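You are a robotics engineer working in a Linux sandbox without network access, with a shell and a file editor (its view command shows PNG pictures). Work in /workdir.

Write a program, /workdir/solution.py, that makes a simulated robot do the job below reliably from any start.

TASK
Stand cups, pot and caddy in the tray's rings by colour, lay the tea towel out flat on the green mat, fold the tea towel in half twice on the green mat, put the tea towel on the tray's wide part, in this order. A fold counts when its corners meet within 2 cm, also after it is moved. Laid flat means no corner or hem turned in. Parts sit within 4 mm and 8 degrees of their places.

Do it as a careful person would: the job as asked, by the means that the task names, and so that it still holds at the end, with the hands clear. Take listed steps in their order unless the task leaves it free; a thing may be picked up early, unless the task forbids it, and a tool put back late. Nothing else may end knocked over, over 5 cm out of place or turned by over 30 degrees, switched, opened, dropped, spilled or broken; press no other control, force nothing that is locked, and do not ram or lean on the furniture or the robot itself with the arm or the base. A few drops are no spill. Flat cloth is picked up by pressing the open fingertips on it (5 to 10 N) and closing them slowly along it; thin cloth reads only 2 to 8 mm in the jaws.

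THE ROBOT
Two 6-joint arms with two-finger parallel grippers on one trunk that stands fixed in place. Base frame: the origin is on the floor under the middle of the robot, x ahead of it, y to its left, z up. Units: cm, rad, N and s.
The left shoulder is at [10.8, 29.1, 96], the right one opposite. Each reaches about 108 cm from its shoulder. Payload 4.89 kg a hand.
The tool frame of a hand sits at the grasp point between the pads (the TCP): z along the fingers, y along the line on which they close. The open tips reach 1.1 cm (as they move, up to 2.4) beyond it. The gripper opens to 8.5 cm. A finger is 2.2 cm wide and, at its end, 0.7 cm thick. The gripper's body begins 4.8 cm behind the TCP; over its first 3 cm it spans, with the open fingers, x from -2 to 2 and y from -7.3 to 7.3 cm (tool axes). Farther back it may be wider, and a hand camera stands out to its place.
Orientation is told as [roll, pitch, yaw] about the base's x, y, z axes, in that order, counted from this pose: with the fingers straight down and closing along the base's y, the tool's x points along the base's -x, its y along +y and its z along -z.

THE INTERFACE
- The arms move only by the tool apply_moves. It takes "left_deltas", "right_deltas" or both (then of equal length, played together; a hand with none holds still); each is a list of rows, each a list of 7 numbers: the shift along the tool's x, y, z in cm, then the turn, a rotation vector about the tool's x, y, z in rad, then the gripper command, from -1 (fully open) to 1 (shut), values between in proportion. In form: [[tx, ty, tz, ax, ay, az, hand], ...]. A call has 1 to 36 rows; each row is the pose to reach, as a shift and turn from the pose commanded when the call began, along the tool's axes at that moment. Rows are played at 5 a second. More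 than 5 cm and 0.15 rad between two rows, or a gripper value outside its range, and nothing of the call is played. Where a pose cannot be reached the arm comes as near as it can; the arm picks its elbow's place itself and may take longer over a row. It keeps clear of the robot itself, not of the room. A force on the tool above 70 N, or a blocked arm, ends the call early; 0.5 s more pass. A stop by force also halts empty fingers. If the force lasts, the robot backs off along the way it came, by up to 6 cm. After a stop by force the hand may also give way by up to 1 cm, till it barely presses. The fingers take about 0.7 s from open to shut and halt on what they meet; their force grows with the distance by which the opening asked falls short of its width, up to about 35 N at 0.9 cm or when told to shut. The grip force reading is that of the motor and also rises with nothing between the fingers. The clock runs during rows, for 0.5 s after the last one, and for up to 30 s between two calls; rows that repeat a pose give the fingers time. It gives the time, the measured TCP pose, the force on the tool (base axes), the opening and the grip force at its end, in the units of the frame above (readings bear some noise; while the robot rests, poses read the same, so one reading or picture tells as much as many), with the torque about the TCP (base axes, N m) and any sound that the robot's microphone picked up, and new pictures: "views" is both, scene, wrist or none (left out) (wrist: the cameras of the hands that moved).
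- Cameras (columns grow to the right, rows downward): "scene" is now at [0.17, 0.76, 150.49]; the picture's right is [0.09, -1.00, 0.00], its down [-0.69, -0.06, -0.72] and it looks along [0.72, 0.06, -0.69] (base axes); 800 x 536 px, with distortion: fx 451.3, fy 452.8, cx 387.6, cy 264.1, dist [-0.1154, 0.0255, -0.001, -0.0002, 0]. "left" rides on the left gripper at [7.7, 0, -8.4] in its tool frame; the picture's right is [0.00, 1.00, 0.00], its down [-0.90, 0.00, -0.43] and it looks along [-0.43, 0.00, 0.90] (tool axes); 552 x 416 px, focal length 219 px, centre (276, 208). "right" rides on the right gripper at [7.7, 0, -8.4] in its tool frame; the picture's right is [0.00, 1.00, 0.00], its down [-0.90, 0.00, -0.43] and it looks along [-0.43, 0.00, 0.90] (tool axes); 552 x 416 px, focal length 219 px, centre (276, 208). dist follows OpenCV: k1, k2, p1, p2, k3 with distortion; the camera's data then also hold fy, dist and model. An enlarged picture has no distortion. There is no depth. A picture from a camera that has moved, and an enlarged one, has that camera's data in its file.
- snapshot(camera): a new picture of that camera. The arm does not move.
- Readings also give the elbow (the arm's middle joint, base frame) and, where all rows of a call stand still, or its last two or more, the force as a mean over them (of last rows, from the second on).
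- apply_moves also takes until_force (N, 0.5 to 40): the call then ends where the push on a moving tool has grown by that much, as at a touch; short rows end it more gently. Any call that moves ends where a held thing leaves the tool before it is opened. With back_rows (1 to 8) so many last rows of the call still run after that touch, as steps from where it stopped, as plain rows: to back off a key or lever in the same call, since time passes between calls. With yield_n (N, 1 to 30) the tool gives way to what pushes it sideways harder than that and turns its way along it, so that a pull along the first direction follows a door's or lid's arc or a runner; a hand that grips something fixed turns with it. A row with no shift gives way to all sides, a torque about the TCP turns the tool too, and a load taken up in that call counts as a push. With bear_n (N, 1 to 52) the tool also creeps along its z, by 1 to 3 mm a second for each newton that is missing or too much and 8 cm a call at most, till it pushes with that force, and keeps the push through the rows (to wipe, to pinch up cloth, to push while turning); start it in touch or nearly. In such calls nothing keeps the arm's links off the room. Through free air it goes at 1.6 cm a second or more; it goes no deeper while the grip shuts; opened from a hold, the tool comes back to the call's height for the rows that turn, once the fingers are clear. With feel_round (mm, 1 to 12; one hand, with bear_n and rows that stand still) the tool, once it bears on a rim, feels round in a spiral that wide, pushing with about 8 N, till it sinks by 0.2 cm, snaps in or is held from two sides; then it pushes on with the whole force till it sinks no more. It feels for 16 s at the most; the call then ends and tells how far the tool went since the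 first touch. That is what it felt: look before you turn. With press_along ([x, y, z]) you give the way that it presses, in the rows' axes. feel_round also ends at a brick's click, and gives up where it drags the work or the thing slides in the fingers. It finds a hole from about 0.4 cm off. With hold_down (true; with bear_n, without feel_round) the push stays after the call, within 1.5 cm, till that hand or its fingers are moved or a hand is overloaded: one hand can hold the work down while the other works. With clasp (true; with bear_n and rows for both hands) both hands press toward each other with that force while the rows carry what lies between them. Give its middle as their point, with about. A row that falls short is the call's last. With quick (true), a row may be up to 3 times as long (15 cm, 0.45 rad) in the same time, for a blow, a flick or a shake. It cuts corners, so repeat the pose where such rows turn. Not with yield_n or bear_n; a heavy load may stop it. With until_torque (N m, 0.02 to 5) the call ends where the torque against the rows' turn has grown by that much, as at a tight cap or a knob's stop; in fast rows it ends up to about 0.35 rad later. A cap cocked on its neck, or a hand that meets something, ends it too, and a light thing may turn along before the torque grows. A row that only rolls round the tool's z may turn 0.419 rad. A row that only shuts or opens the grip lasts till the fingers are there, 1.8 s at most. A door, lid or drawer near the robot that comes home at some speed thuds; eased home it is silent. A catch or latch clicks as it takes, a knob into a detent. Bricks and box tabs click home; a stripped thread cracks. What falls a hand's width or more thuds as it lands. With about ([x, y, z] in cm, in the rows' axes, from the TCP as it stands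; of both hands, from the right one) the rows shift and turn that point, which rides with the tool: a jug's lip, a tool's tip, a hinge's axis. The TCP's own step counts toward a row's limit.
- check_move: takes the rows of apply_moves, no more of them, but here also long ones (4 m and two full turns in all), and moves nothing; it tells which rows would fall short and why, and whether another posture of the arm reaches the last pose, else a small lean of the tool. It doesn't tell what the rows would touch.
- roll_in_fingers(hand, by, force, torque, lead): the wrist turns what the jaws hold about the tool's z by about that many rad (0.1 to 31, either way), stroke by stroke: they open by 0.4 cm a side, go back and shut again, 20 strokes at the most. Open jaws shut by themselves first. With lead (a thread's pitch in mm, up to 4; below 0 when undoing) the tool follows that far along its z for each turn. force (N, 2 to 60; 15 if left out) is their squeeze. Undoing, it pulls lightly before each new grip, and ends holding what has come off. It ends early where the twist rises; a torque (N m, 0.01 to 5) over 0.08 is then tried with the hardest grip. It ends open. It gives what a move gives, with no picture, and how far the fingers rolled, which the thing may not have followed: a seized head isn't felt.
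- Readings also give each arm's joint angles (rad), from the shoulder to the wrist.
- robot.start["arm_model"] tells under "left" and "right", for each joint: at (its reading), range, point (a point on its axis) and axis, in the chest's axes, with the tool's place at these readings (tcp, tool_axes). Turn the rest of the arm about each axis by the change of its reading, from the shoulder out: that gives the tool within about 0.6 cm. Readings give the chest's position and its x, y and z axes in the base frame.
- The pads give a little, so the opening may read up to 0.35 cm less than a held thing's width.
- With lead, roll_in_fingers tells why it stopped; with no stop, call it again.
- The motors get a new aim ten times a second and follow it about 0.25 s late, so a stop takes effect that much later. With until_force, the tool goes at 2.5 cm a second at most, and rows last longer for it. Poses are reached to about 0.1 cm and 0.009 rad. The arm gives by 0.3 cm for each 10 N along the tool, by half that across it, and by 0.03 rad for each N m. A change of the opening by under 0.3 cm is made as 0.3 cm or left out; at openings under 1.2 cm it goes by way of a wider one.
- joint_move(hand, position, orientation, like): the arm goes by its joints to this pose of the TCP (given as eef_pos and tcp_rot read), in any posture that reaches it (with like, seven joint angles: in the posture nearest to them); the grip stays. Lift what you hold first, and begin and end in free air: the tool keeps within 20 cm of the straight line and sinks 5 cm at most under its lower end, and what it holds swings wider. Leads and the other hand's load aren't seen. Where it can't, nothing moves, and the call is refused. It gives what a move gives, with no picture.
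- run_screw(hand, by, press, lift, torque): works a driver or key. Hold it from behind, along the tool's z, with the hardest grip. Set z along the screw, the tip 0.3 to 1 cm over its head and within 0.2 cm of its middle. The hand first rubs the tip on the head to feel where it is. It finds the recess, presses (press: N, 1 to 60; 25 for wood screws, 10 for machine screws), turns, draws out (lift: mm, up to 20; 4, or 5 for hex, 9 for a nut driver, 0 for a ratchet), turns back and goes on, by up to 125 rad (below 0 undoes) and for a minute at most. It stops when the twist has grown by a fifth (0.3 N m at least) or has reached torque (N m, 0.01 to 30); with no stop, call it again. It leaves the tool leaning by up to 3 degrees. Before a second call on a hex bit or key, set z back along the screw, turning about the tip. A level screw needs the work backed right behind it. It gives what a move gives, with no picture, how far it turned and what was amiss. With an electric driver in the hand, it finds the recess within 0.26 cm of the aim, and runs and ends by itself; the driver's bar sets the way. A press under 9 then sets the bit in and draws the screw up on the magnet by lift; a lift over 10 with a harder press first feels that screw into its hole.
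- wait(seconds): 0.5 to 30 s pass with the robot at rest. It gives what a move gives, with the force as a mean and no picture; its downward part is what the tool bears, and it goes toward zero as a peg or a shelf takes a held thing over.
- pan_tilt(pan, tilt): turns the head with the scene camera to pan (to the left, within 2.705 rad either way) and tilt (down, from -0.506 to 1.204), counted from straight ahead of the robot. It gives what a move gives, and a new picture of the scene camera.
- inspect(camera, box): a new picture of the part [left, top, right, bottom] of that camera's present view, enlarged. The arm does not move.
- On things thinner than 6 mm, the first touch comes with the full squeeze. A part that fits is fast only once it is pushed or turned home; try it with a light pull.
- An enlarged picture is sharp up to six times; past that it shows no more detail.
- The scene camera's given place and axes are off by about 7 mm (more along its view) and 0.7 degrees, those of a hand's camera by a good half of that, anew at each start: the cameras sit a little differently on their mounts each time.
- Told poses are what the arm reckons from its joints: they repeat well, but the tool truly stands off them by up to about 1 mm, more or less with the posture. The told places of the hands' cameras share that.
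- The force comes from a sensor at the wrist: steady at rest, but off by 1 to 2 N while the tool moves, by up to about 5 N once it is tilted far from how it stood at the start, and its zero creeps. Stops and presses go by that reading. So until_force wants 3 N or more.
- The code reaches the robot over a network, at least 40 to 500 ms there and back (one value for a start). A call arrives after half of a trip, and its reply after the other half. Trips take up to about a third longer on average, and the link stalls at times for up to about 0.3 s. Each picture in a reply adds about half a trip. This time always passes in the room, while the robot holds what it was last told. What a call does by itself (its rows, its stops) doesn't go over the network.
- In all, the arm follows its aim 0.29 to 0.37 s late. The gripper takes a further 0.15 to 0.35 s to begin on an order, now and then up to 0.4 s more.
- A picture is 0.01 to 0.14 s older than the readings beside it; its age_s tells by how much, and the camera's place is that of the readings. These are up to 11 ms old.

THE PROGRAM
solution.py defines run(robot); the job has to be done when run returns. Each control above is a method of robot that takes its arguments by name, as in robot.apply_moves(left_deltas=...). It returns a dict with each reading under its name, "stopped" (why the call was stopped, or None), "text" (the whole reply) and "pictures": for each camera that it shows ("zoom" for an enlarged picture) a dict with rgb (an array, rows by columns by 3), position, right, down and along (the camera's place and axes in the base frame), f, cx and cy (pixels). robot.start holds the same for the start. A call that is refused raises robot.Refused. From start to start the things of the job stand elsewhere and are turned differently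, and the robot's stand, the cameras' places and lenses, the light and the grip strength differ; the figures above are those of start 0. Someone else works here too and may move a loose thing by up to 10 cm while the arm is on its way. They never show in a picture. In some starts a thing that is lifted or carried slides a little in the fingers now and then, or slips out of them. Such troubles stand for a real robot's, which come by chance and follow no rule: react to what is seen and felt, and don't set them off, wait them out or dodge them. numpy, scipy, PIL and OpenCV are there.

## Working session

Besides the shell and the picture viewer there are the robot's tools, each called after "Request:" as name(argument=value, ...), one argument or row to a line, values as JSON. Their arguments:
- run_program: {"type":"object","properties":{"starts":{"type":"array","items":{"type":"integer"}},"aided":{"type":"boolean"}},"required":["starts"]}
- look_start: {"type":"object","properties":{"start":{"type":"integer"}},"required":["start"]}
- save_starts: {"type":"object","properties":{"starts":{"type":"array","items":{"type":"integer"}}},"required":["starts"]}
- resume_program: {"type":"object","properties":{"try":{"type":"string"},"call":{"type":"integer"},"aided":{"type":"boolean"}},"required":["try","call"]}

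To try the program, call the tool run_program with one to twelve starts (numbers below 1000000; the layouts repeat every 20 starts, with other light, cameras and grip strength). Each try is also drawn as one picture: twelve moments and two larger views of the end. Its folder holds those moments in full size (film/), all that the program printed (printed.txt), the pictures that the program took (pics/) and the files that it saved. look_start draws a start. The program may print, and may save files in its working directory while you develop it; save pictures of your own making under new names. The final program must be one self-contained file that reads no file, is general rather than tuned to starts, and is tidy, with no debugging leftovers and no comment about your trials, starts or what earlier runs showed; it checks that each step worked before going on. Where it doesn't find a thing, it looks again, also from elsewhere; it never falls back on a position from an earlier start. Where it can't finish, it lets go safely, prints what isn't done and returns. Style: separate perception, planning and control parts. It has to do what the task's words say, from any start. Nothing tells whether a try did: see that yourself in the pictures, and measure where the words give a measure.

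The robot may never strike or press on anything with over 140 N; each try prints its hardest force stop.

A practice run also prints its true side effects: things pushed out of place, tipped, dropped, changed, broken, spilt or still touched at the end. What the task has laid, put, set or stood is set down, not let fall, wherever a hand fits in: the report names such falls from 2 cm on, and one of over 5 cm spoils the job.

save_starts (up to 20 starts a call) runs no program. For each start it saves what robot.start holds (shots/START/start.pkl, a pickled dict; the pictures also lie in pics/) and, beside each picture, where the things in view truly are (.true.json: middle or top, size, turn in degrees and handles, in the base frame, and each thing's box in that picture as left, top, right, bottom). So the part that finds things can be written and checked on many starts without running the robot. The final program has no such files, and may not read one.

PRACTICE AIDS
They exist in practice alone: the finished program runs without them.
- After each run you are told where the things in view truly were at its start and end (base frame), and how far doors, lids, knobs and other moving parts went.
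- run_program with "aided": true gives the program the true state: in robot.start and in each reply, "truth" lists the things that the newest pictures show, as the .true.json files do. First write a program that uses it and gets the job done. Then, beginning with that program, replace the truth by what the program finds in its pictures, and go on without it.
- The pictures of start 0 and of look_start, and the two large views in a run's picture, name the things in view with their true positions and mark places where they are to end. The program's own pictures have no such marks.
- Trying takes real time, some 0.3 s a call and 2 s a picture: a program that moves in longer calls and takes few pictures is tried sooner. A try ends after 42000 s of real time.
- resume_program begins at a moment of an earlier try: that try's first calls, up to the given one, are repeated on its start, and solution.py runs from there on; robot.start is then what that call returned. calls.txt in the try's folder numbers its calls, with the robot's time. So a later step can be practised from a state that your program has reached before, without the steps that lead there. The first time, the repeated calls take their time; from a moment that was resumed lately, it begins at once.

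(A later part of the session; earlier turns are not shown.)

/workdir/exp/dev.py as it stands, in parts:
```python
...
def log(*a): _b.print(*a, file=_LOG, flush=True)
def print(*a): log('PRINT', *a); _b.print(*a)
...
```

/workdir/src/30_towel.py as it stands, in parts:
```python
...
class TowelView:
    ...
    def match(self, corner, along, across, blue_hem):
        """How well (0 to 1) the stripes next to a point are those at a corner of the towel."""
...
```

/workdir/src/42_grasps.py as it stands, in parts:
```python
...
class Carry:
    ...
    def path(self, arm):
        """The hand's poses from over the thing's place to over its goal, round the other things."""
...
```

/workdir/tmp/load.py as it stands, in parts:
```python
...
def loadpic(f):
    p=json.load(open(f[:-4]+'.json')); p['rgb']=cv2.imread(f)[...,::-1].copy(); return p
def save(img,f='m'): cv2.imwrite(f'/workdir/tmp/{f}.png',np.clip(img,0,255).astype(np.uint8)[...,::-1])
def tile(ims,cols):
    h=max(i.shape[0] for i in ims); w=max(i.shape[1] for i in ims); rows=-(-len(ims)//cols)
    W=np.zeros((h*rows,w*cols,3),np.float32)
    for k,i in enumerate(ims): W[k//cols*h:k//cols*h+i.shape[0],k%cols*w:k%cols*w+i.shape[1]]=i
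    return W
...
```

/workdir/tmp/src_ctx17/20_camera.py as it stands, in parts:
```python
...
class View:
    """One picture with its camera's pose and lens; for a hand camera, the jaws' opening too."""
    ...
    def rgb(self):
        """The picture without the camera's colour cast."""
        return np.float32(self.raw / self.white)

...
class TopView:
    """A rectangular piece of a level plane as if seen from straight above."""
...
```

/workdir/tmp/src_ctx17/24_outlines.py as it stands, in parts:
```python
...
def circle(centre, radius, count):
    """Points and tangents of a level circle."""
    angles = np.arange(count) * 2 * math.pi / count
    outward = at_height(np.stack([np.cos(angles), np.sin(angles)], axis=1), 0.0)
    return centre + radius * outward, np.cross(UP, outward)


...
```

```bash
cd /workdir; grep -E "look_at_mat|STAGE|PRINT" runs/043_start89/log.txt | sed -e 's/SPREAD.*//' -e 's/after call.*//' | cut -c1-140 | sed -n 1,90p; cat tmp/mont.py
```

```text
STAGE seat_tea_set 
PRINT Looking again: the cup is no longer where it was.
STAGE fold_onto_tray 
   > look_at_mat top1 area 0 
STAGE make_neat 
STAGE fetch_towel 
   > look_at_mat top2 area 492 [ 72.   -13.73] d[ 4.11 18.76] b[44.01 51.47] skew 5.6 dir 69 mf 3.4 lack [0.4 0.5 0.7 5.5] 
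STAGE make_neat 
STAGE open_further 
STAGE spread_out 
   > look_at_mat top3 area 667 [ 66.17 -11.56] d[31.09  7.28] b[35.99 52.67] skew 3.7 dir 104 mf 2.5 lack [  5.6   2.4 -11.3   0.4] 
STAGE make_neat 
STAGE open_further 
STAGE spread_out 
   > look_at_mat top4 area 988 [ 70.4 -11.5] d[25.96 20.93] b[43.54 40.77] skew 1.8 dir 93 mf 0.5 lack [ 0.6  1.5  0.6 -0.9] 
STAGE slide_into_place 
   > look_at_mat top5 area 1150 [ 78.1  -11.12] d[23.67 29.31] b[43.09 43.56] skew 4.4 dir 94 mf 0.4 lack [-0.1  0.3  0.2  0. ] 
STAGE slide_into_place 
   > look_at_mat top6 area 1146 [ 71.75 -12.03] d[24.11 28.69] b[43.7  42.85] skew 3.8 dir 87 mf 0.5 lack [0.2 0.5 0.3 0.1] 
STAGE slide_into_place 
   > look_at_mat top7 area 1154 [ 78.11 -13.05] d[23.64 29.35] b[43.44 43.43] skew 4.7 dir 94 mf 0.4 lack [0.1 0.4 0.1 0.3] 
STAGE make_neat 
STAGE open_further 
STAGE spread_out 
   > look_at_mat top8 area 1249 [ 81.55 -10.26] d[27.87 29.35] b[42.97 43.74] skew 0.4 dir 90 mf 0.5 lack [1.5 0.4 0.3 0.2] 
STAGE slide_into_place 
   > look_at_mat top9 area 1287 [ 75.63 -10.49] d[29.42 29.17] b[43.6 43.7] skew 1.2 dir 90 mf 0.3 lack [1.7 0.5 0.4 0. ] 
STAGE make_neat 
STAGE hang_over_edge 
   > look_at_mat top10 area 922 [ 69.17 -10.32] d[21.51 20.51] b[43.61 43.43] skew 0.4 dir 91 mf 0.3 lack [0.  0.4 0.2 0. ] 
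STAGE slide_into_place 
   > look_at_mat top11 area 1292 [ 76.49 -10.11] d[29.36 29.42] b[43.42 43.86] skew 0.9 dir 90 mf 0.3 lack [1.7 0.4 0.1 0.2] 
STAGE smooth_corners 
   > look_at_mat top12 area 1295 [ 76.45 -10.2 ] d[29.49 29.43] b[43.38 43.92] skew 0.7 dir 90 mf 0.2 lack [1.6 0.4 0.1 0.2] 
STAGE bring_far_corners_near 
STAGE hang_over_edge 
   > look_at_mat top13 area 919 [ 69.27 -10.19] d[21.03 20.74] b[43.73 43.42] skew 0.5 dir 91 mf 0.3 lack [-0.2  0.4  0.2  0.2] 
STAGE slide_into_place 
   > look_at_mat top14 area 1296 [ 76.44 -10.12] d[29.49 29.49] b[43.46 43.78] skew 0.8 dir 90 mf 0.2 lack [1.6 0.4 0.  0.2] 
STAGE smooth_corners 
   > look_at_mat top15 area 1297 [ 76.46 -10.1 ] d[29.5  29.49] b[43.45 43.86] skew 0.8 dir 90 mf 0.2 lack [1.5 0.4 0.1 0.2] 
STAGE hang_over_edge 
   > look_at_mat top16 area 915 [ 69.12 -10.19] d[20.71 20.82] b[43.67 43.5 ] skew 0.6 dir 91 mf 0.1 lack [-0.1  0.4  0.1  0.2] 
STAGE slide_into_place 
   > look_at_mat top17 area 1297 [ 76.4  -10.05] d[29.46 29.5 ] b[43.49 43.81] skew 0.6 dir 90 mf 0.3 lack [1.6 0.4 0.1 0.2] 
STAGE open_further 
STAGE spread_out 
   > look_at_mat top18 area 1237 [81.55 -9.82] d[26.56 29.57] b[43.54 43.89] skew 1.0 dir 88 mf 0.9 lack [ 1.2 -0.8  0.7  0.2] 
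STAGE slide_into_place 
   > look_at_mat top19 area 1295 [ 76.02 -10.02] d[29.58 29.35] b[43.58 43.66] skew 0.7 dir 90 mf 0.2 lack [1.6 0.6 0.2 0.1] 
STAGE make_neat 
STAGE hang_over_edge 
   > look_at_mat top20 area 916 [ 69.25 -10.28] d[21.04 20.59] b[43.63 43.46] skew 0.6 dir 91 mf 0.6 lack [-0.1  0.5  0.3  0.1] 
STAGE slide_into_place 
   > look_at_mat top21 area 1300 [ 76.57 -10.23] d[29.39 29.56] b[43.65 43.87] skew 0.7 dir 90 mf 0.2 lack [1.6 0.5 0.1 0.2] 
STAGE smooth_corners 
   > look_at_mat top22 area 1301 [ 76.54 -10.22] d[29.46 29.52] b[43.6  43.96] skew 0.6 dir 90 mf 0.2 lack [1.6 0.5 0.2 0.2] 
STAGE bring_far_corners_near 
STAGE hang_over_edge 
   > look_at_mat top23 area 917 [ 69.1  -10.32] d[20.86 20.7 ] b[43.76 43.73] skew 0.5 dir 91 mf 0.2 lack [-0.2  0.5  0.2  0.1] 
STAGE slide_into_place 
   > look_at_mat top24 area 1301 [ 76.51 -10.27] d[29.45 29.56] b[43.57 43.89] skew 0.6 dir 90 mf 0.2 lack [1.6 0.5 0.1 0.3] 
STAGE smooth_corners 
   > look_at_mat top25 area 1304 [ 76.33 -10.55] d[29.61 29.55] b[43.5  43.96] skew 0.4 dir 90 mf 0.2 lack [1.6 0.5 0.2 0.3] 
STAGE hang_over_edge 
   > look_at_mat top26 area 917 [ 69.25 -10.22] d[20.77 20.82] b[43.82 43.65] skew 0.5 dir 91 mf 0.1 lack [-0.   0.5  0.2  0.2] 
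STAGE slide_into_place 
   > look_at_mat top27 area 1301 [ 76.42 -10.17] d[29.47 29.53] b[43.63 43.94] skew 0.5 dir 90 mf 0.2 lack [1.6 0.4 0.2 0.3] 
STAGE open_further 
STAGE spread_out 
   > look_at_mat top28 area 1157 [ 72.72 -10.81] d[26.06 26.1 ] b[43.63 44.07] skew 0.3 dir 90 mf 0.3 lack [-0.3  0.4  0.2 -0.5] 
STAGE slide_into_place 
   > look_at_mat top29 area 1296 [ 77.33 -10.78] d[29.46 29.48] b[43.63 43.77] skew 0.6 dir 90 mf 0.3 lack [1.8 0.5 0.2 0.8] 
STAGE make_neat 
STAGE hang_over_edge 
   > look_at_mat top30 area 917 [ 69.26 -10.31] d[20.71 20.86] b[43.81 43.62] skew 0.4 dir 91 mf 0.2 lack [-0.1  0.6  0.4  0.1] 
STAGE slide_into_place 
   > look_at_mat top31 area 1306 [ 76.52 -10.33] d[29.59 29.57] b[43.77 43.88] skew 0.4 dir 90 mf 0.2 lack [1.8 0.5 0.3 0.8] 
STAGE smooth_corners 
   > look_at_mat top32 area 1306 [ 76.48 -10.36] d[29.63 29.51] b[43.73 43.93] skew 0.3 dir 90 mf 0.2 lack [1.7 0.5 0.2 0.7] 
STAGE bring_far_corners_near 
STAGE hang_over_edge 
   > look_at_mat top33 area 923 [ 69.19 -10.23] d[20.76 20.9 ] b[43.81 43.82] skew 0.4 dir 90 mf 0.1 lack [0.  0.4 0.2 0.2] 
STAGE slide_into_place 
   > look_at_mat top34 area 1304 [ 76.54 -10.2 ] d[29.61 29.55] b[43.68 43.87] skew 0.4 dir 90 mf 0.2 lack [1.7 0.4 0.2 0.7] 
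STAGE smooth_corners 
   > look_at_mat top35 area 1302 [ 76.51 -10.24] d[29.58 29.52] b[43.61 43.88] skew 0.4 dir 90 mf 0.2 lack [1.8 0.5 0.2 0.7] 
STAGE hang_over_edge 
   > look_at_mat top36 area 922 [ 69.22 -10.19] d[20.81 20.89] b[43.87 43.68] skew 0.3 dir 91 mf 0.1 lack [-0.1  0.4  0.3  0.2] 
STAGE slide_into_place 
import sys
from PIL import Image, ImageDraw
def mont(files, out, cols=3, w=None):
    ims=[Image.open(f).convert('RGB') for f in files]
    if w: ims=[im.resize((w,int(im.height*w/im.width)),Image.LANCZOS) for im in ims]
    cw=max(i.width for i in ims); ch=max(i.height for i in ims)
    rows=(len(ims)+cols-1)//cols
    W=Image.new('RGB',(cw*cols,ch*rows)); d=ImageDraw.Draw(W)
    for k,(im,f) in enumerate(zip(ims,files)):
        W.paste(im,((k%cols)*cw,(k//cols)*ch)); d.text(((k%cols)*cw+3,(k//cols)*ch+2),f.replace('runs/','').replace('pics/','').replace('.png',''),fill=(255,255,0),stroke_width=1,stroke_fill=(0,0,0))
    W.save(out)
if __name__=='__main__':
    mont(sys.argv[3:],'/workdir/tmp/m.png',int(sys.argv[1]),int(sys.argv[2]) or None)
```

```bash
cd /workdir; python3 tmp/mont.py 4 380 runs/043_start91/top{07,08,09,18,41,60}.png runs/043_start89/top{09,11,12,17,35}.png runs/043_start88/top08.png; ls runs/043_start88/*.png; grep -E "look_at_mat|STAGE|PRINT|FLAT|HALF|PACKET|TRAY" runs/043_start88/log.txt | sed -e 's/SPREAD.*//' -e 's/after call.*//' | cut -c1-170
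```

```text
runs/043_start88/film.png
runs/043_start88/top01.png
runs/043_start88/top02.png
runs/043_start88/top03.png
runs/043_start88/top04.png
runs/043_start88/top05.png
runs/043_start88/top06.png
runs/043_start88/top07.png
runs/043_start88/top08.png
runs/043_start88/top09.png
runs/043_start88/top10.png
runs/043_start88/top11.png
runs/043_start88/top12.png
runs/043_start88/top13.png
runs/043_start88/top14.png
runs/043_start88/top15.png
runs/043_start88/top16.png
runs/043_start88/top17.png
runs/043_start88/top18.png
runs/043_start88/top19.png
runs/043_start88/top20.png
runs/043_start88/top21.png
runs/043_start88/top22.png
runs/043_start88/top23.png
STAGE seat_tea_set 
STAGE fold_onto_tray 
   > look_at_mat top1 area 0 
STAGE make_neat 
STAGE fetch_towel 
   > look_at_mat top2 area 400 [ 69.89 -17.91] d[16.12 12.47] b[46.45 36.82] skew 18.5 dir 74 mf 2.5 lack [ 0.1  4.1 -0.3  1.4] 
STAGE make_neat 
STAGE open_further 
STAGE spread_out 
   > look_at_mat top3 area 1012 [ 69.96 -14.06] d[25.52 20.87] b[43.4  43.59] skew 3.0 dir 92 mf 0.6 lack [-0.3  1.3  0.1 -0.1] 
STAGE slide_into_place 
   > look_at_mat top4 area 1227 [ 77.58 -13.69] d[29.99 26.25] b[43.39 43.26] skew 4.2 dir 88 mf 0.9 lack [0.8 1.1 0.2 0.3] 
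STAGE slide_into_place 
   > look_at_mat top5 area 1191 [ 71.81 -13.09] d[29.02 25.64] b[43.81 43.03] skew 3.2 dir 93 mf 0.4 lack [0.4 1.2 0.3 0.3] 
STAGE slide_into_place 
   > look_at_mat top6 area 1269 [ 77.11 -12.46] d[29.2 29.2] b[43.51 43.02] skew 2.1 dir 90 mf 0.3 lack [0.1 1.1 0.1 2.1] 
STAGE make_neat 
STAGE hang_over_edge 
   > look_at_mat top7 area 928 [ 69.08 -15.64] d[20.13 22.26] b[43.65 43.15] skew 0.4 dir 89 mf 0.4 lack [-0.1  1.2  0.4  0.2] 
STAGE slide_into_place 
   > look_at_mat top8 area 1294 [ 76.61 -16.06] d[29.54 29.55] b[43.42 43.46] skew 1.4 dir 90 mf 0.2 lack [0.2 1.1 0.1 0.4] 
STAGE smooth_corners 
   > look_at_mat top9 area 1298 [ 76.73 -16.19] d[29.53 29.37] b[43.77 43.55] skew 1.1 dir 91 mf 0.2 lack [0.1 1.1 0.1 0.4] 
STAGE bring_far_corners_near 
   > look_at_mat top10 area 1184 [ 80.4 -15.3] d[46.19 37.82] b[30.29 29.21] skew 8.0 dir 98 mf 6.1 lack [ 0.6  6.9 -0.   0.3] 
   > look_at_mat top11 area 1088 [ 76.94 -13.88] d[26.92 29.52] b[39.48 37.03] skew 0.5 dir 69 mf 1.5 lack [0.6 0.6 0.3 1.1] 
STAGE slide_into_place 
   > look_at_mat top12 area 1104 [ 72.34 -13.25] d[23.29 32.15] b[43.8  36.92] skew 1.8 dir 80 mf 1.0 lack [0.4 1.4 1.9 1.6] 
STAGE open_further 
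STAGE spread_out 
   > look_at_mat top13 area 1252 [ 81.54 -15.72] d[28.77 28.73] b[42.41 43.68] skew 1.2 dir 90 mf 1.7 lack [0.6 0.5 0.3 1.3] 
STAGE slide_into_place 
   > look_at_mat top14 area 1289 [ 75.75 -15.78] d[29.67 29.32] b[43.26 43.59] skew 0.8 dir 90 mf 0.2 lack [0.6 0.1 0.2 1.1] 
STAGE make_neat 
STAGE hang_over_edge 
   > look_at_mat top15 area 916 [ 69.02 -15.36] d[20.68 21.04] b[43.45 43.42] skew 0.1 dir 89 mf 0.4 lack [ 0.1  0.2  0.2 -0.1] 
STAGE slide_into_place 
   > look_at_mat top16 area 1293 [ 76.35 -15.55] d[29.66 29.24] b[43.16 43.88] skew 0.7 dir 90 mf 0.3 lack [0.5 0.  0.1 0.4] 
   > look_at_mat top17 area 1302 [ 76.49 -15.6 ] d[29.74 29.29] b[43.49 43.9 ] skew 0.1 dir 90 mf 0.2 lack [0.5 0.1 0.1 0.4] 
STAGE smooth_corners 
   > look_at_mat top18 area 1302 [ 76.5 -15.6] d[29.75 29.3 ] b[43.5  43.91] skew 0.1 dir 90 mf 0.2 lack [0.5 0.1 0.1 0.4] 
   > lay_flat FLAT ([[91.7, 5.9, 72.1], [62.3, 6.2, 72.1], [61.9, -37.5, 72.4], [91.6, -37.3, 72.1]], 1.0, 72.6)
STAGE fold_first 
   > look_at_mat top19 area 668 [ 75.3  -19.45] d[29.98 29.97] b[22.03 22.  ] skew 0.1 dir 90 mf 0.1 lack [ 0.2  0.5 -0.1  0.1] 
   > fold_first HALF ([[90.6, -29.9, 72.1], [62.3, -28.8, 72.3], [60.4, -30.2, 72.6], [90.0, -30.3, 72.1]], 0.51, 73.1)
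STAGE fold_second 
STAGE hang_over_edge 
   > look_at_mat top20 area 470 [68.91 -1.19] d[21.2  21.16] b[21.93 21.81] skew 0.1 dir 90 mf 0.1 lack [0.2 0.3 0.  0.1] 
   > look_at_mat top21 area 325 [66.86 -0.97] d[14.54 14.56] b[21.86 22.19] skew 0.7 dir 92 mf 0.2 lack [ 0.3  0.6 -0.   0.1] 
   > fold_second PACKET ([[74.5, -11.5, 72.1], [72.6, -10.5, 72.7], [74.7, -11.3, 72.2], [74.0, -12.1, 72.1]], 0.27, 73.6)
STAGE put_on_tray 
STAGE grip_closed_end 
   > look_at_mat top22 area 198 
   > look_at_wide_part TRAY ([[105.3, 24.6, 72.7], [103.4, 25.8, 73.3], [105.5, 24.9, 72.9], [104.9, 24.6, 72.8]], 0.26, 74.1)
STAGE seat_tea_set 
PRINT Done.
STAGE withdraw 
```

View /workdir/tmp/m.png

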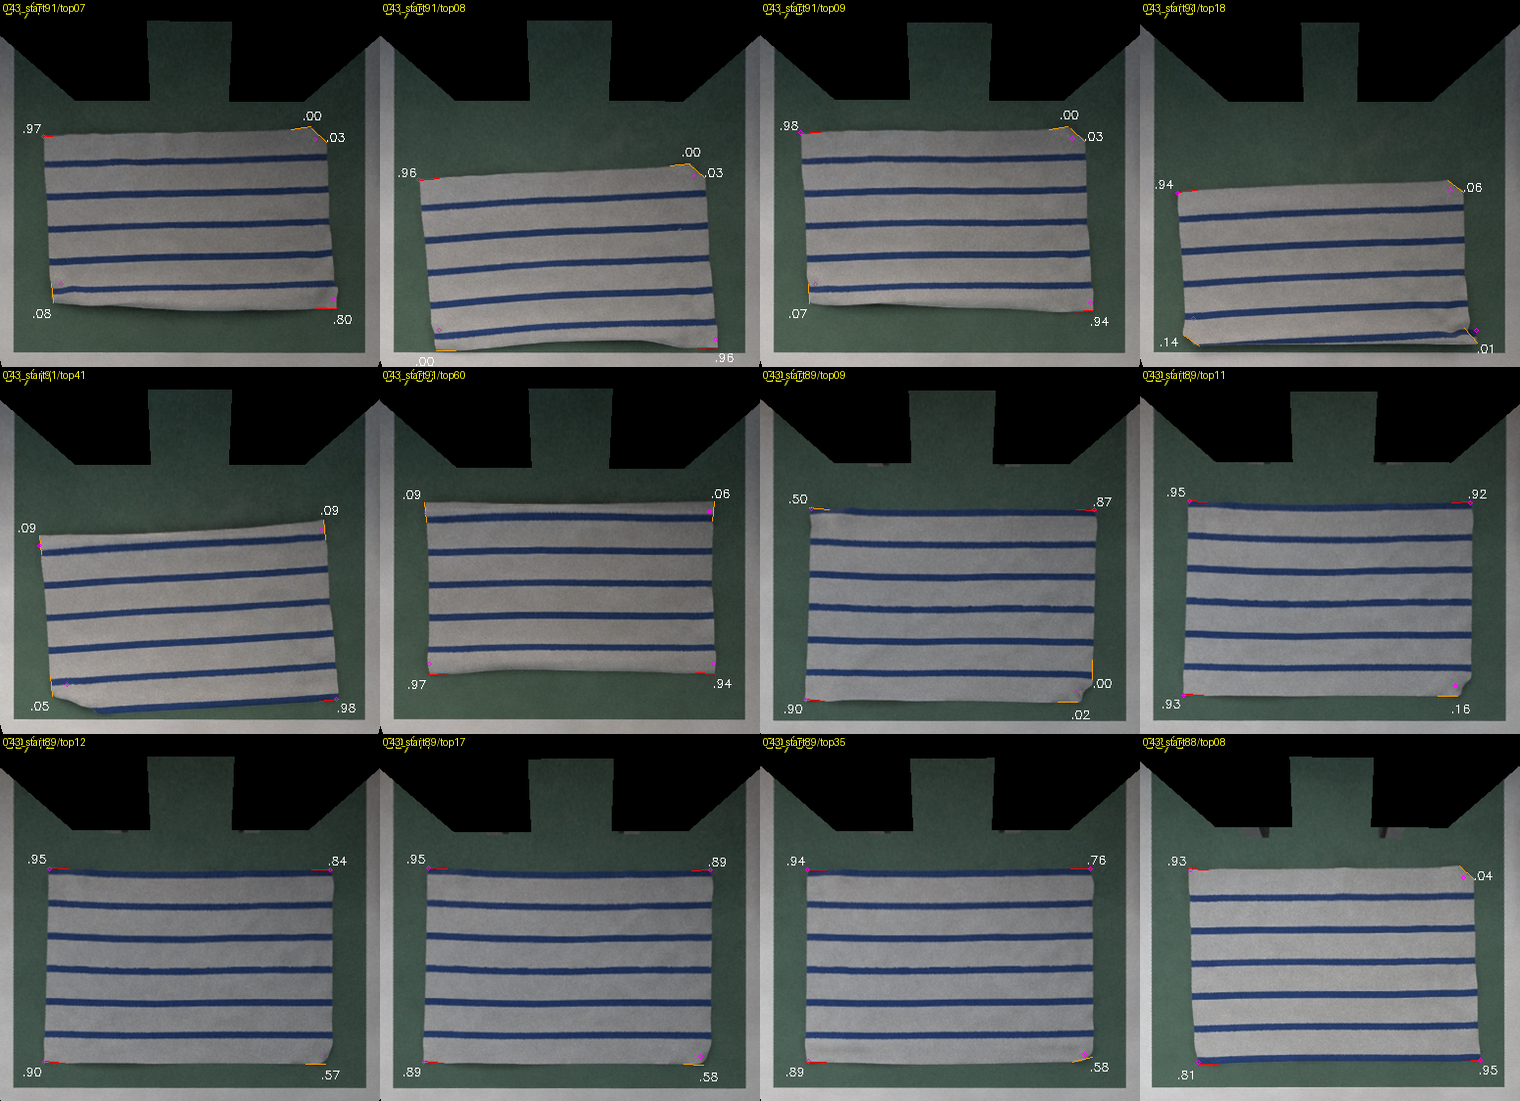

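```bash
cd /workdir; cat src/76_folds.py; grep -n "white" src/60_rig.py; sed -n 1,30p src/60_rig.py; grep -n "def close_viewpoints" -A16 src/42_grasps.py; cat tmp/t98.py | head -50
```

```text
# ======================================================================================
# The job: folding the towel in half twice
# ======================================================================================

def fold_first(rig, table, flat):
    """Halves the towel's length: lifts it by its middle line so that the halves hang together,
    and lays them out with the crease on the left. Returns a new look at it.

    The hands lean with the cloth: round a sharp bend at the fingers, the halves would shift.
    """
    pinches = plan_crease(rig.arms, flat, table.z)
    take_cloth(rig, pinches, table.clear_z)
    hold, hang, lean = Hold(pinches), TOWEL_LENGTH / 2 - 0.7, 0.6
    hold.span -= 0.2
    travel, x, base = hang + 10.5, flat_middle(table)[0] - 1.5, rig.arms["right"].base
    in_reach = base[1] + math.sqrt(max(88.0 ** 2 - (x + hold.span / 2 - base[0]) ** 2, 0.0))
    first = np.array([x, np.clip(in_reach, table.mat.centre[1], table.left_y - 6.0) - travel])
    carry_cloth(rig, hold.paths(hold.lifting(first, math.pi, table.z, hang + 2.8)), STEADY)
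    carry_cloth(rig, hold.paths([
        (first + gone * LEFTWARD, table.z + height, math.pi, -lean * min(gone / hang, 1.0) * LEFTWARD)
        for gone, height in laying_track(hang, travel, 1.0 + lean)[1:]]), 2.5)
    release_cloth(rig, HANDS, table.clear_z)
    half = look_at_mat(rig, table)
    if not half.is_folded_to(TOWEL_WIDTH, TOWEL_LENGTH / 2, 1.2) or half.corners[0].lack > 0.75:
        raise Trouble("the towel's corners do not meet after the first fold")
    for corner in half.corners[:2]:
        scoop_cloth(rig, {"right": plan_scoop(rig.arms["right"], corner, table.z + 0.5)}, table.clear_z)
    return half


def grip_near_hems(rig, table, half):
    """Slides the half-folded towel till its near hems hang over the table's edge and takes both
    by their faces, which a pinch from above can't. Returns the grips."""
    goal = np.array([table.edge_x - OVERHANG + TOWEL_WIDTH,
                     min(table.left_y - 2.0 - TOWEL_LENGTH / 4, 0.0)])
    for _ in range(5):
        if half.area < 0.3 * TOWEL_AREA or abs(half.quadrangle.breadths[0] - TOWEL_LENGTH / 2) > 1.5:
            break
        outline = half.quadrangle
        if (np.abs(outline.point(1, 0) - goal) > (0.6, 2.0)).any() or abs(outline.heading) > 0.035:
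            half = hang_over_edge(rig, table, half, goal[1])
            continue
        grips = plan_hem_grips(outline.point(-1, 0)[1], outline.breadths[1] - 4.6, table.z)
        if take_hem(rig, grips, hem_approach(table.edge_x, OVERHANG + 0.1, 2.7, 0.42), table.clear_z):
            return grips
        half = look_at_mat(rig, table)
    raise Trouble("the half-folded towel's hems could not be gripped")


def sight_far_corner(rig, table, hand, expected):
    """Where the far corner lies ahead of a hand that has the near one in the air."""
    axes = np.array([AHEAD, SIDE[hand] * LEFTWARD])
    patch = Rectangle(expected - (1.0, 1.2) @ axes, AHEAD, 12.0, 8.0)
    view = rig.look(hand, at_height(patch.corners(1.0), table.z))
    ahead, outward = axes @ (TowelView(view, patch, table.z + 0.15, is_green).outline - expected).T
    hem, side = ahead[outward < -1.2], outward[ahead > -4.0]
    if min(len(hem), len(side)) == 0 or max(abs(hem.max()), 1.5 * abs(side.max())) > 3.0:
        return expected
    return expected + [np.median(edge[edge > edge.max() - 0.8]) for edge in (hem, side)] @ axes


def fold_second(rig, table, half):
    """Halves the towel's width: carries the near hems over to the far ones. Returns a new look.

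    Drawn taut toward the robot, the cloth's length up to the far hem tells how much of it the
    jaws hold. The open end's layers may lie a little apart; then their middle counts.
    """
    layers_apart = np.array([0.0, max(half.quadrangle.depths[0] - half.quadrangle.depths[1], 0.0)])
    grips = grip_near_hems(rig, table, half)
    taut_x, usual_length = max(table.edge_x - 6.2, NEAREST_TIP_X), TOWEL_WIDTH - 3.4
    carry_cloth(rig, grip_paths(grips, [(taut_x, 3.0, 0.95, 0.0)]), GENTLE)
    stretch = pull_taut(rig, TOWEL_LENGTH / 2, 0.15) - 0.5 - grips["left"].lane + grips["right"].lane
    for hand, grip in grips.items():
        grip.lane += SIDE[hand] * stretch / 2
    crease_x, radius = taut_x + usual_length - TOWEL_WIDTH / 2, usual_length + 0.9 - TOWEL_WIDTH / 2
    carry_cloth(rig, grip_paths(grips, [(crease_x - 0.58 * radius, 0.58 * radius, 1.1, 0.0),
                                        (crease_x, 0.95 * radius, 1.55, 0.0)]), 1.5)
    expected = np.array([(taut_x + usual_length, grips[hand].lane + 2.0 * SIDE[hand]) for hand in HANDS])
    far = np.array([sight_far_corner(rig, table, *pair) for pair in zip(HANDS, expected)])
    for grip in grips.values():
        grip.lane += (far - expected)[1, 1]
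    far_x = far[:, 0] - layers_apart / 2
    last_x = 2 * far_x - taut_x - TOWEL_WIDTH + 0.1
    pitch = steepest_pitch(rig.arms, grips, last_x, 1.9, 2.15)
    carry_cloth(rig, grip_paths(grips, [(last_x - 0.4 * radius, 0.6 * radius, min(pitch, 1.9), 0.0),
                                        (last_x, 1.9, pitch, 0.0)]), 1.2)
    opening, wiping = hem_release(last_x, pitch, far_x)
    work_jaws(rig, grips, opening)
    rig.move(grip_paths(grips, wiping), 0.35)
    rig.rise(HANDS, table.clear_z)
    packet = look_at_mat(rig, table)
    if not packet.is_folded_to(TOWEL_LENGTH / 2, TOWEL_WIDTH / 2, 1.2):
        raise Trouble("the towel's corners do not meet after the second fold")
    return packet


# ======================================================================================
# The job: putting the folded towel on the tray
# ======================================================================================

def sight_tray(rig, table, tea_set):
    """Looks with the head whether the tray still stands where it did, and notes it if not."""
    view = rig.look("scene", at_height(tea_set.tray.footprint.corners(8.0), table.z))
    if refine_tray([view], tea_set.tray, tea_set.things)[1] < 0.35:
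        tea_set.tray = find_tray([view], *table.tray_side, table.z) or tea_set.tray


def grip_closed_end(rig, table, packet, swing):
    """Turns and slides the packet till its closed end hangs over the table's edge, and takes that
    end by its faces. A pinch would raise a pleat and let the layers shift. Returns the grip."""
    middle, angle = packet.quadrangle.point(0, 0), packet.quadrangle.bearing - math.pi
    goal_x = table.edge_x - PACKET_OVERHANG + TOWEL_LENGTH / 4
    for _ in range(5):
        if abs(middle[0] - goal_x) > 0.7 or abs(angle) > 0.06:
            stroke = plan_packet_overhang(rig.arms["left"], middle, angle, table.edge_x, table.z + 0.3)
            slide_cloth(rig, {"left": stroke}, WIDE_OPENING, table.clear_z)
        else:
            grip = FaceGrip(table.z, middle[1], swing, -1)
            approach = hem_approach(table.edge_x, PACKET_OVERHANG, 1.9, 0.33)
            if take_hem(rig, {"left": grip}, approach, table.clear_z):
                return grip
        packet = look_at_mat(rig, table)
        if packet.area < 0.1 * TOWEL_AREA or abs(packet.quadrangle.breadths[0] - TOWEL_WIDTH / 2) > 1.5:
            break
        angle = packet.quadrangle.heading
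        middle = packet.quadrangle.point(1, 0) - TOWEL_LENGTH / 4 * heading(angle)
    raise Trouble("the folded towel could not be gripped")


def look_at_wide_part(rig, tray):
    place = tray.wide_part
    rig.preset(["left"], FULLY_OPEN)
    rig.go("left", rig.arms["left"].viewpoint(at_height(place.centre, tray.floor_z), 38.0))
    return TowelView(rig.look("left", at_height(place.corners(2.0), tray.floor_z)), place,
                     tray.floor_z + 0.2, is_brownish)


def put_on_tray(rig, table, tea_set, packet):
    rig.park(HANDS)
    sight_tray(rig, table, tea_set)
    tow = plan_tow(rig.arms, tea_set.obstacles_for(None), table.edge_x, packet.quadrangle.point(0, 0)[1])
    held_y = grip_closed_end(rig, table, packet, tow.grip.swing).lane
    slide_held_cloth(rig, tow.lining_up(held_y), table.clear_z)
    carry_cloth(rig, grip_paths({"left": tow.grip}, tow.towing()), 1.2)
    work_jaws(rig, {"left": tow.grip}, tow.letting_go())
    release_cloth(rig, ["left"], table.clear_z)
    if not look_at_wide_part(rig, tea_set.tray).is_folded_to(TOWEL_LENGTH / 2, TOWEL_WIDTH / 2, 1.3):
        raise Trouble("the towel does not lie folded on the tray")


def fold_onto_tray(rig, table, tea_set):
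    """Spreads, folds and moves the towel; begins anew if a fold or the move goes wrong."""
    for _ in range(8):
        flat = lay_flat(rig, table, tea_set)
        try:
            packet = fold_second(rig, table, fold_first(rig, table, flat))
            put_on_tray(rig, table, tea_set, packet)
            return
        except Trouble as trouble:
            print(f"Beginning anew with the towel: {trouble}.")
            free_hands(rig, table)
    raise Trouble("the towel could not be folded and put on the tray")
21:        self.whites = {camera: white_of(picture["rgb"]) for camera, picture in self.lenses.items()}
145:        return View(picture, self.mounts[camera], self.whites[camera],


# ======================================================================================
# Control: arms, grippers and cameras
# ======================================================================================

BRISK, STEADY, GENTLE = 4.8, 3.0, 1.0
PARKED = {"left": Pose([48.0, 62.0, 104.0]), "right": Pose([50.0, -50.0, 104.0])}


class Rig:
    """The robot, commanded in poses of the base frame. Paces are in cm a row."""

    def __init__(self, robot):
        self.robot, self.reply = robot, robot.start
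        self.arms = {hand: Arm(robot.start, hand) for hand in HANDS}
        self.asked = {hand: min(FULLY_OPEN, self.opening(hand)) for hand in HANDS}
        self.carries_thing = False
        self.lenses = dict(robot.start["pictures"])
        self.mounts = {camera: np.zeros(6) for camera in self.lenses}
        self.whites = {camera: white_of(picture["rgb"]) for camera, picture in self.lenses.items()}

    def call(self, control, **arguments):
        try:
            return getattr(self.robot, control)(**arguments)
        except self.robot.Refused as refusal:
            raise Trouble(f"{control} was refused ({refusal})") from None

    def pose(self, hand):
        axes = Rotation.from_euler("xyz", self.reply[hand + "_tcp_rot"]).as_matrix() @ TOOL_DOWN
172:def close_viewpoints(arm, thing, obstacles):
173-    """Up to three poses that show a thing from close by, each from another side."""
174-    poses = []
175-    for yaw in (-1.2, 0.0, 1.2):
176-        options = (arm.viewpoint(thing.middle, 24.0, yaw, 0.1, lean * AHEAD) for lean in (0.0, 0.3, 0.6))
177-        poses += itertools.islice((pose for pose in options
178-                                   if obstacles.crowding(*arm.shape_at(pose, FULLY_OPEN)) < math.inf), 1)
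179-    return poses
180-
181-
182-def plan_aside(arm, thing, spots, obstacles):
183-    """A way to stand a thing on the freest of some spots, or None. If the hand can't stand it up
184-    in one go, it lays it there with its foot pointing away, as it can take it best."""
185-    spot = max(spots, key=lambda spot: min(10.0, obstacles.room_round(spot, 0.0),
186-                                           obstacles.room_round(spot, 0.0, obstacles.soft_posts)))
187-    standing, lying = (Thing.around(thing.kind, at_height(spot, 0.0), axis).lifted_to(obstacles.tray.table_z)
188-                       for axis in (UP, at_height(-arm.outward(spot), 0.0)))
# colour statistics of all saved starts: table white, mat chroma, clipping
exec(open('/workdir/tmp/load.py').read())
def start_of(s):
    st=pickle.load(open(f'/workdir/shots/{s}/start.pkl','rb')); T=[]
    for f in glob.glob(f'/workdir/shots/{s}/pics/*scene*.true.json'): T=json.load(open(f))['things']
    return st,T
def mat_of(T): return Rectangle(np.array([t for t in T if t['name']=='green mat'][0]['top'][:2]),LEFTWARD,54.0,52.0)
STARTS=sorted(int(os.path.basename(d)) for d in glob.glob('/workdir/shots/*'))
if __name__=='__main__' and len(sys.argv)>1:
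  R=[]
  for s in STARTS:
    st,T=start_of(s); mat=mat_of(T)
    for cam in ('scene','right'):
        p=st['pictures'][cam]; op=8.5 if cam!='scene' else None
        w=table_white([View(p,opening=op)],mat,72.03); w0=white_of(p['rgb'])
        v=View(p,white=w,opening=op); t=TopView(v,*mat.corners(-3)[[3,1]].clip(None,None)[np.argsort([0,1])] if 0 else (mat.centre-22,mat.centre+22),72.03,0.5)
        c=t.rgb[t.seen]; a,b=chroma(c); g=(a>0.0)&(b<0.05)&(c[:,1]>40)
        pts,nr,_=mat_border(mat); tab,seen=v.sample(v.raw,at_height(pts+2*nr,72.03)); tab=tab[seen]
        R.append([s,cam=='right',*np.percentile(a[g],[3,50,97]),np.median(b[g]),np.median(c[g,1]),np.median(tab.max(1)),(tab.max(1)>=245).mean(),*w,np.abs(w-w0).max()])
  R=np.array(R); np.save('/workdir/tmp/col.npy',R)
  for k,n in enumerate('a3 a50 a97 b50 matG tab clip wR wG wB werr'.split()):
    for cam in (0,1): print(n,cam,np.percentile(R[R[:,1]==cam,k+2],[0,2,10,50,90,98,100]))
  print(R[np.argsort(R[:,3])[:6]]); print(R[np.argsort(-R[:,-1])[:8]])
```

```bash
cd /workdir; python3 tmp/t96.py 041 043 2>&1 | cut -c1-220 | head -90; cat src/46_tracks.py | sed -n 1,45p
```

```text
041_start72 F z[0.1 0.3 0.1 0.1] tz1.0 l[0.5 0.2 0.6 0.6] | H 0.4 0.5 tz1.1 l[0.4 0.3] mf0.1 | P 0.9 | T 1.0
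041_start73 F z[0.1 0.1 0.1 0.2] tz1.2 l[0.4 0.4 0.2 0.5] | H 0.3 0.8 tz1.4 l[0.4 0.3] mf0.2 | P 0.9 | T 0.9
041_start74 F z[0.1 0.1 0.1 0.1] tz0.6 l[ 0.5  0.5 -0.1  0.5] | H 0.3 0.4 tz0.9 l[0.3 0.6] mf0.2 | P 0.7 | T 0.7
041_start76 F z[1.5 0.1 0.1 0.4] tz1.5 l[0.6 0.5 0.3 0. ] | H 2.2 0.5 tz1.7 l[1.1 0.2] mf0.2 | P 1.9 | T 2.1
041_start77 F z[0.1 0.1 0.1 0.2] tz0.6 l[0.1 0.4 0.2 0.3] | H 0.8 0.9 tz0.7 l[0.2 0.2] mf0.1 | P 1.5 | T 1.6
041_start78 F z[0.6 0.1 0.1 0.2] tz0.8 l[0.2 0.4 0.3 0.3] | H 0.6 0.5 tz1.0 l[0.3 0.4] mf0.1 | P 1.1
041_start78 F z[0.7 0.7 0.6 0.1] tz0.8 l[0.2 0.1 0.2 0.3] | H 0.8 1.7 tz1.7 l[0.5 0.2] mf0.2 | P 1.0
041_start78 F z[0.7 0.1 0.7 0.5] tz1.0 l[0.5 0.  0.2 0.2] | H 1.6 3.6 tz1.6 l[0.4 0.3] mf0.2
041_start78 F z[0.4 1.4 0.1 0.1] tz1.4 l[ 0.1 -0.1  0.3  0.4] | H 0.6 1.5 tz1.9 l[0.1 0.4] mf0.1 | P 1.3
041_start80 F z[0.1 0.1 0.1 0.1] tz0.9 l[0.5 0.3 0.2 0.4] | H 2.0 0.3 tz1.2 l[0.8 0.3] mf0.2 | P 2.4 | T 2.1
041_start81 F z[0.1 0.1 0.1 0.1] tz0.7 l[0.4 0.1 0.2 0.4] | H 0.6 0.8 tz1.5 l[0.2 0.6] mf0.1 | P 1.8 | T 1.9
041_start82 F z[0.1 0.1 0.1 0.1] tz0.9 l[0.1 0.1 0.5 0.4] | H 0.5 0.7 tz1.1 l[0.3 0.7] mf0.3 | P 1.2 | T 1.0
041_start83 F z[0.1 0.1 0.6 0.1] tz0.7 l[0.3 0.4 0.1 0.3] | H 0.5 0.6 tz1.0 l[0.3 0.4] mf0.2 | P 1.1 | T 1.1
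043_start85 F z[0.1 0.3 0.5 0.1] tz1.1 l[0.5 0.3 0.7 0.5] | H 0.4 0.9 tz1.1 l[0.4 0.3] mf0.1 | P 1.1 | T 1.3
043_start86 F z[0.1 0.1 0.1 0.1] tz0.7 l[0.3 0.2 0.2 0.4] | H 0.5 0.2 tz0.9 l[0.1 0.2] mf0.1 | P 0.6 | T 0.9
043_start87 F z[0.1 0.4 0.7 0.1] tz0.8 l[ 0.6  0.3 -0.2  0.4] | H 0.5 1.1 tz1.1 l[0.4 0.3] mf0.2 | P 1.2 | T 1.4
043_start88 F z[0.4 0.1 0.1 0.1] tz0.6 l[0.5 0.1 0.1 0.4] | H 2.4 0.7 tz1.1 l[0.2 0.5] mf0.1 | P 2.3 | T 2.3
043_start90 F z[0.1 0.5 0.1 0.1] tz0.7 l[ 0.1 -0.1  0.4  0.3] | H 0.7 0.8 tz1.2 l[0.3 0. ] mf0.1 | P 0.8 | T 0.9
043_start92 F z[0.1 0.1 0.1 0.2] tz1.3 l[0.4 0.6 0.1 0.5] | H 0.2 0.9 tz1.3 l[0.4 0.3] mf0.2 | P 1.1 | T 1.3
043_start98 F z[0.6 0.2 0.7 0.5] tz1.0 l[ 0.8  0.4 -0.2  0.4] | H 0.5 0.3 tz1.2 l[0.2 0.5] mf0.2 | P 0.8 | T 1.0


# ======================================================================================
# Planning: the paths that lay, fold and drag the towel
# ======================================================================================

@dataclass
class Hold:
    """Two pinches that are carried as one. A bearing is that from the right one to the left."""
    pinches: dict

    def __post_init__(self):
        left, right = (self.pinches[hand].spot for hand in HANDS)
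        self.middle, self.bearing = (left + right) / 2, angle_of(left - right)
        self.span = distance(left, right)

    def paths(self, stations):
        """Each hand's poses at stations of middle, z, bearing and, if given, lean."""
        return {hand: [pinch.at(middle + SIDE[hand] * self.span / 2 * heading(bearing), z,
                                wrap(bearing - self.bearing), *lean)
                       for middle, z, bearing, *lean in stations]
                for hand, pinch in self.pinches.items()}

    def lifting(self, middle, bearing, table_z, height):
        """Stations that lift the cloth clear and then bring it over another place."""
        return [(self.middle + gone * (middle - self.middle), table_z + risen * height,
                 self.bearing + gone * wrap(bearing - self.bearing))
                for gone, risen in ((0.0, 0.3), (0.1, 0.8), (0.5, 1.0), (1.0, 1.0))]


def laying_track(hang, travel, last_height, glide=9.0):
    """(Distance gone, height) of a hand that lays hanging cloth out behind itself.

    The tail starts well clear and glides onto the table at a shallow angle, so that it isn't
    turned under. At the end the cloth is dragged a little, which smooths it.
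    """
    return [(0.0, hang + 2.8), (glide, hang - 0.3 * glide + 1.1),
            (min(0.85 * hang + 0.67 * glide, travel - 4.0), 0.2 * hang + 1.0),
            (travel - 2.0, last_height + 1.0), (travel, last_height)]


@dataclass
class FaceGrip:
    """A hand with its pads along a hem, beyond which the cloth lies ahead in a frame (x, y, angle).
```

```bash
cd /workdir; ls runs/043_start88/pics | tail -8; for s in 88 85 86 87 90 92 98; do grep -B3 "fold_second PACKET" runs/043_start$s/log.txt | grep -E "pic|top" | cut -c1-50; done; grep -B3 "fold_second PACKET" runs/041_start80/log.txt | cut -c1-100; sed -n 130,149p src/60_rig.py; cat tmp/load.py
```

```text
340_zoom.json
340_zoom.png
342_zoom.json
342_zoom.png
344_left.json
344_left.png
346_left.json
346_left.png
   > look_at_mat top21 area 325 [66.86 -0.97] d[14
265 pic scene towel [[74.5, -11.5, 72.1], [72.6, -
   > look_at_mat top11 area 320 [66.56 -4.92] d[14
199 pic scene towel [[73.6, -15.9, 72.8], [73.5, -
   > look_at_mat top19 area 326 [67.  -5.7] d[14.4
268 pic scene towel [[74.4, -16.3, 72.2], [74.2, -
   > look_at_mat top12 area 333 [66.84 -5.65] d[15
205 pic scene towel [[74.7, -16.1, 72.8], [73.6, -
   > look_at_mat top24 area 334 [66.55  0.31] d[15
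301 pic scene towel [[73.8, -10.8, 72.4], [74.2, -
   > look_at_mat top9 area 332 [66.8  -0.86] d[15.
179 pic scene towel [[74.9, -11.0, 72.6], [74.1, -
   > look_at_mat top11 area 325 [66.24 -5.88] d[14
215 pic scene towel [[73.4, -17.0, 72.8], [73.8, -
186 real 1481 t 518.1 n15 l [68.26, 33.91, 96.06] [-0.01 -0.01 -0.6 ] F[-0.1, -0.2, -0.9] w4.51 g0.1
187 pic right towel [[78.8, -11.1, 73.3], [78.7, -11.6, 72.3], [78.8, -11.8, 72.1], [77.5, -9.9, 72.
   > look_at_mat top11 area 328 [71.54 -0.72] d[14.78 15.01] b[21.68 21.71] skew 0.5 dir 90 mf 0.4 l
   > fold_second PACKET ([[78.8, -11.1, 73.3], [78.7, -11.6, 72.3], [78.8, -11.8, 72.1], [77.5, -9.9
        if framing is None:
            return self.call("snapshot", camera=camera)["pictures"][camera]
        lens = self.lenses[camera]
        if camera in HANDS:
            pose = self.pose(camera)
            axes = zip(("right", "down", "along"), CAMERA_AXES @ pose.axes.T)
            lens = dict(lens, position=pose.place_of(CAMERA_PLACE), **dict(axes))
        pixels = View(lens, self.mounts[camera]).project(framing)[0]
        size = np.array(lens["rgb"].shape[1::-1])
        half = size / 2 * np.clip((np.ptp(pixels, axis=0) / size).max(), 0.17, 0.98)
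        middle = np.clip((pixels.min(axis=0) + pixels.max(axis=0)) / 2, half, size - half)
        box = [int(round(value)) for value in (*(middle - half), *(middle + half))]
        return self.call("inspect", camera=camera, box=box)["pictures"]["zoom"]

    def view(self, camera, picture):
        return View(picture, self.mounts[camera], self.whites[camera],
                    self.opening(camera) if camera in HANDS else None)

    def look(self, camera, framing=None):
        return self.view(camera, self.picture(camera, framing))
import glob,pickle,json,time,sys,os
for f in sorted(glob.glob('/workdir/src/*.py')): exec(compile(open(f).read(),f,'exec'))
def thing(truth, name): return [t for t in truth if t['name'] == name]
def data(s): return pickle.load(open(f'/workdir/runs/006_start{s}/data.pkl','rb'))
def loadpic(f):
    p=json.load(open(f[:-4]+'.json')); p['rgb']=cv2.imread(f)[...,::-1].copy(); return p
def save(img,f='m'): cv2.imwrite(f'/workdir/tmp/{f}.png',np.clip(img,0,255).astype(np.uint8)[...,::-1])
def tile(ims,cols):
    h=max(i.shape[0] for i in ims); w=max(i.shape[1] for i in ims); rows=-(-len(ims)//cols)
    W=np.zeros((h*rows,w*cols,3),np.float32)
    for k,i in enumerate(ims): W[k//cols*h:k//cols*h+i.shape[0],k%cols*w:k%cols*w+i.shape[1]]=i
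    return W
SS=(0,3,5,7,9,12,14,16)
np.set_printoptions(precision=2,suppress=True,linewidth=160)
```

```bash
cd /workdir; cat > tmp/t101.py <<'E'
exec(open('/workdir/tmp/load.py').read())
import re
ims=[]
for run in ['043_start88','041_start80','041_start76','041_start81','043_start85','043_start86','043_start87','043_start92']:
    L=open(f'runs/{run}/log.txt').read().split('\n')
    k=max(i for i,l in enumerate(L) if 'fold_second PACKET' in l)
    c=np.array(eval(L[k].split('PACKET ')[1])[0])
    n=[int(l.split()[0]) for l in L[:k] if ' pic right' in l][-1]
    f=glob.glob(f'runs/{run}/pics/{n:03d}_zoom.png')
    if not f: print(run,n,'none'); continue
    v=View(loadpic(f[0])); m=c[:,:2].mean(0)
    t=TopView(v,m-(9,4),m+(4,9),72.4,0.04); im=t.rgb.copy(); im=(im-40)*1.6
    for p in c: cv2.circle(im,tuple(int(x) for x in ((p[:2]-t.low)/0.04)[::-1]),3,(255,0,0),1)
    ims.append(im[::-1,::-1])
save(tile(ims,4))
E
python3 tmp/t101.py
```

```text
043_start88 264 none
041_start80 187 none
041_start76 234 none
041_start81 204 none
043_start85 198 none
043_start87 204 none
043_start92 178 none
```

View /workdir/tmp/m.png

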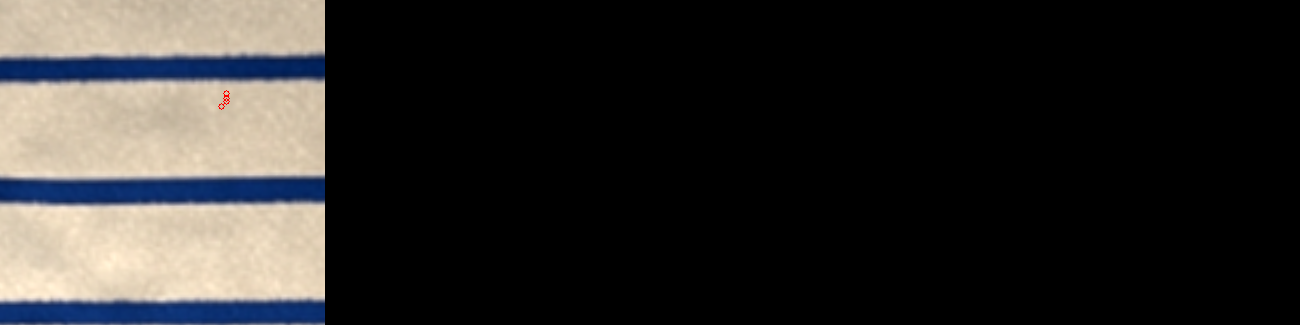

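```bash
cd /workdir; cat > tmp/t101.py <<'E'
exec(open('/workdir/tmp/load.py').read())
import re
ims=[]
for run in ['043_start88','041_start80','041_start76','041_start81','043_start85','043_start86','043_start87','043_start92']:
    L=open(f'runs/{run}/log.txt').read().split('\n')
    k=max(i for i,l in enumerate(L) if 'fold_second PACKET' in l)
    c=np.array(eval(L[k].split('PACKET ')[1])[0])
    n=len([l for l in L[:k] if ' pic ' in l and True])
    idx=[i for i,l in enumerate([l for l in L[:k] if re.match(r' *\d+ pic ',l)]) if ' pic right' in l][-1]
    fs=[f for f in sorted(glob.glob(f'runs/{run}/pics/*.png')) if not os.path.basename(f).startswith('000')]
    f=fs[idx]; print(run,f,len(fs))
    v=View(loadpic(f)); m=c[:,:2].mean(0)
    t=TopView(v,m-(9,4),m+(4,9),72.4,0.04); im=t.rgb.copy(); im=(im-30)*200/np.percentile(im-30,90)
    for p in c: cv2.circle(im,tuple(int(x) for x in ((p[:2]-t.low)/0.04)[::-1]),3,(255,0,0),1)
    ims.append(im[::-1,::-1])
save(tile(ims,4))
E
python3 tmp/t101.py
```

```text
043_start88 runs/043_start88/pics/307_zoom.png 70
041_start80 runs/041_start80/pics/227_zoom.png 51
041_start76 runs/041_start76/pics/276_zoom.png 58
041_start81 runs/041_start81/pics/244_zoom.png 55
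043_start85 runs/043_start85/pics/236_zoom.png 56
043_start86 runs/043_start86/pics/312_zoom.png 67
043_start87 runs/043_start87/pics/245_zoom.png 58
043_start92 runs/043_start92/pics/215_zoom.png 54
```

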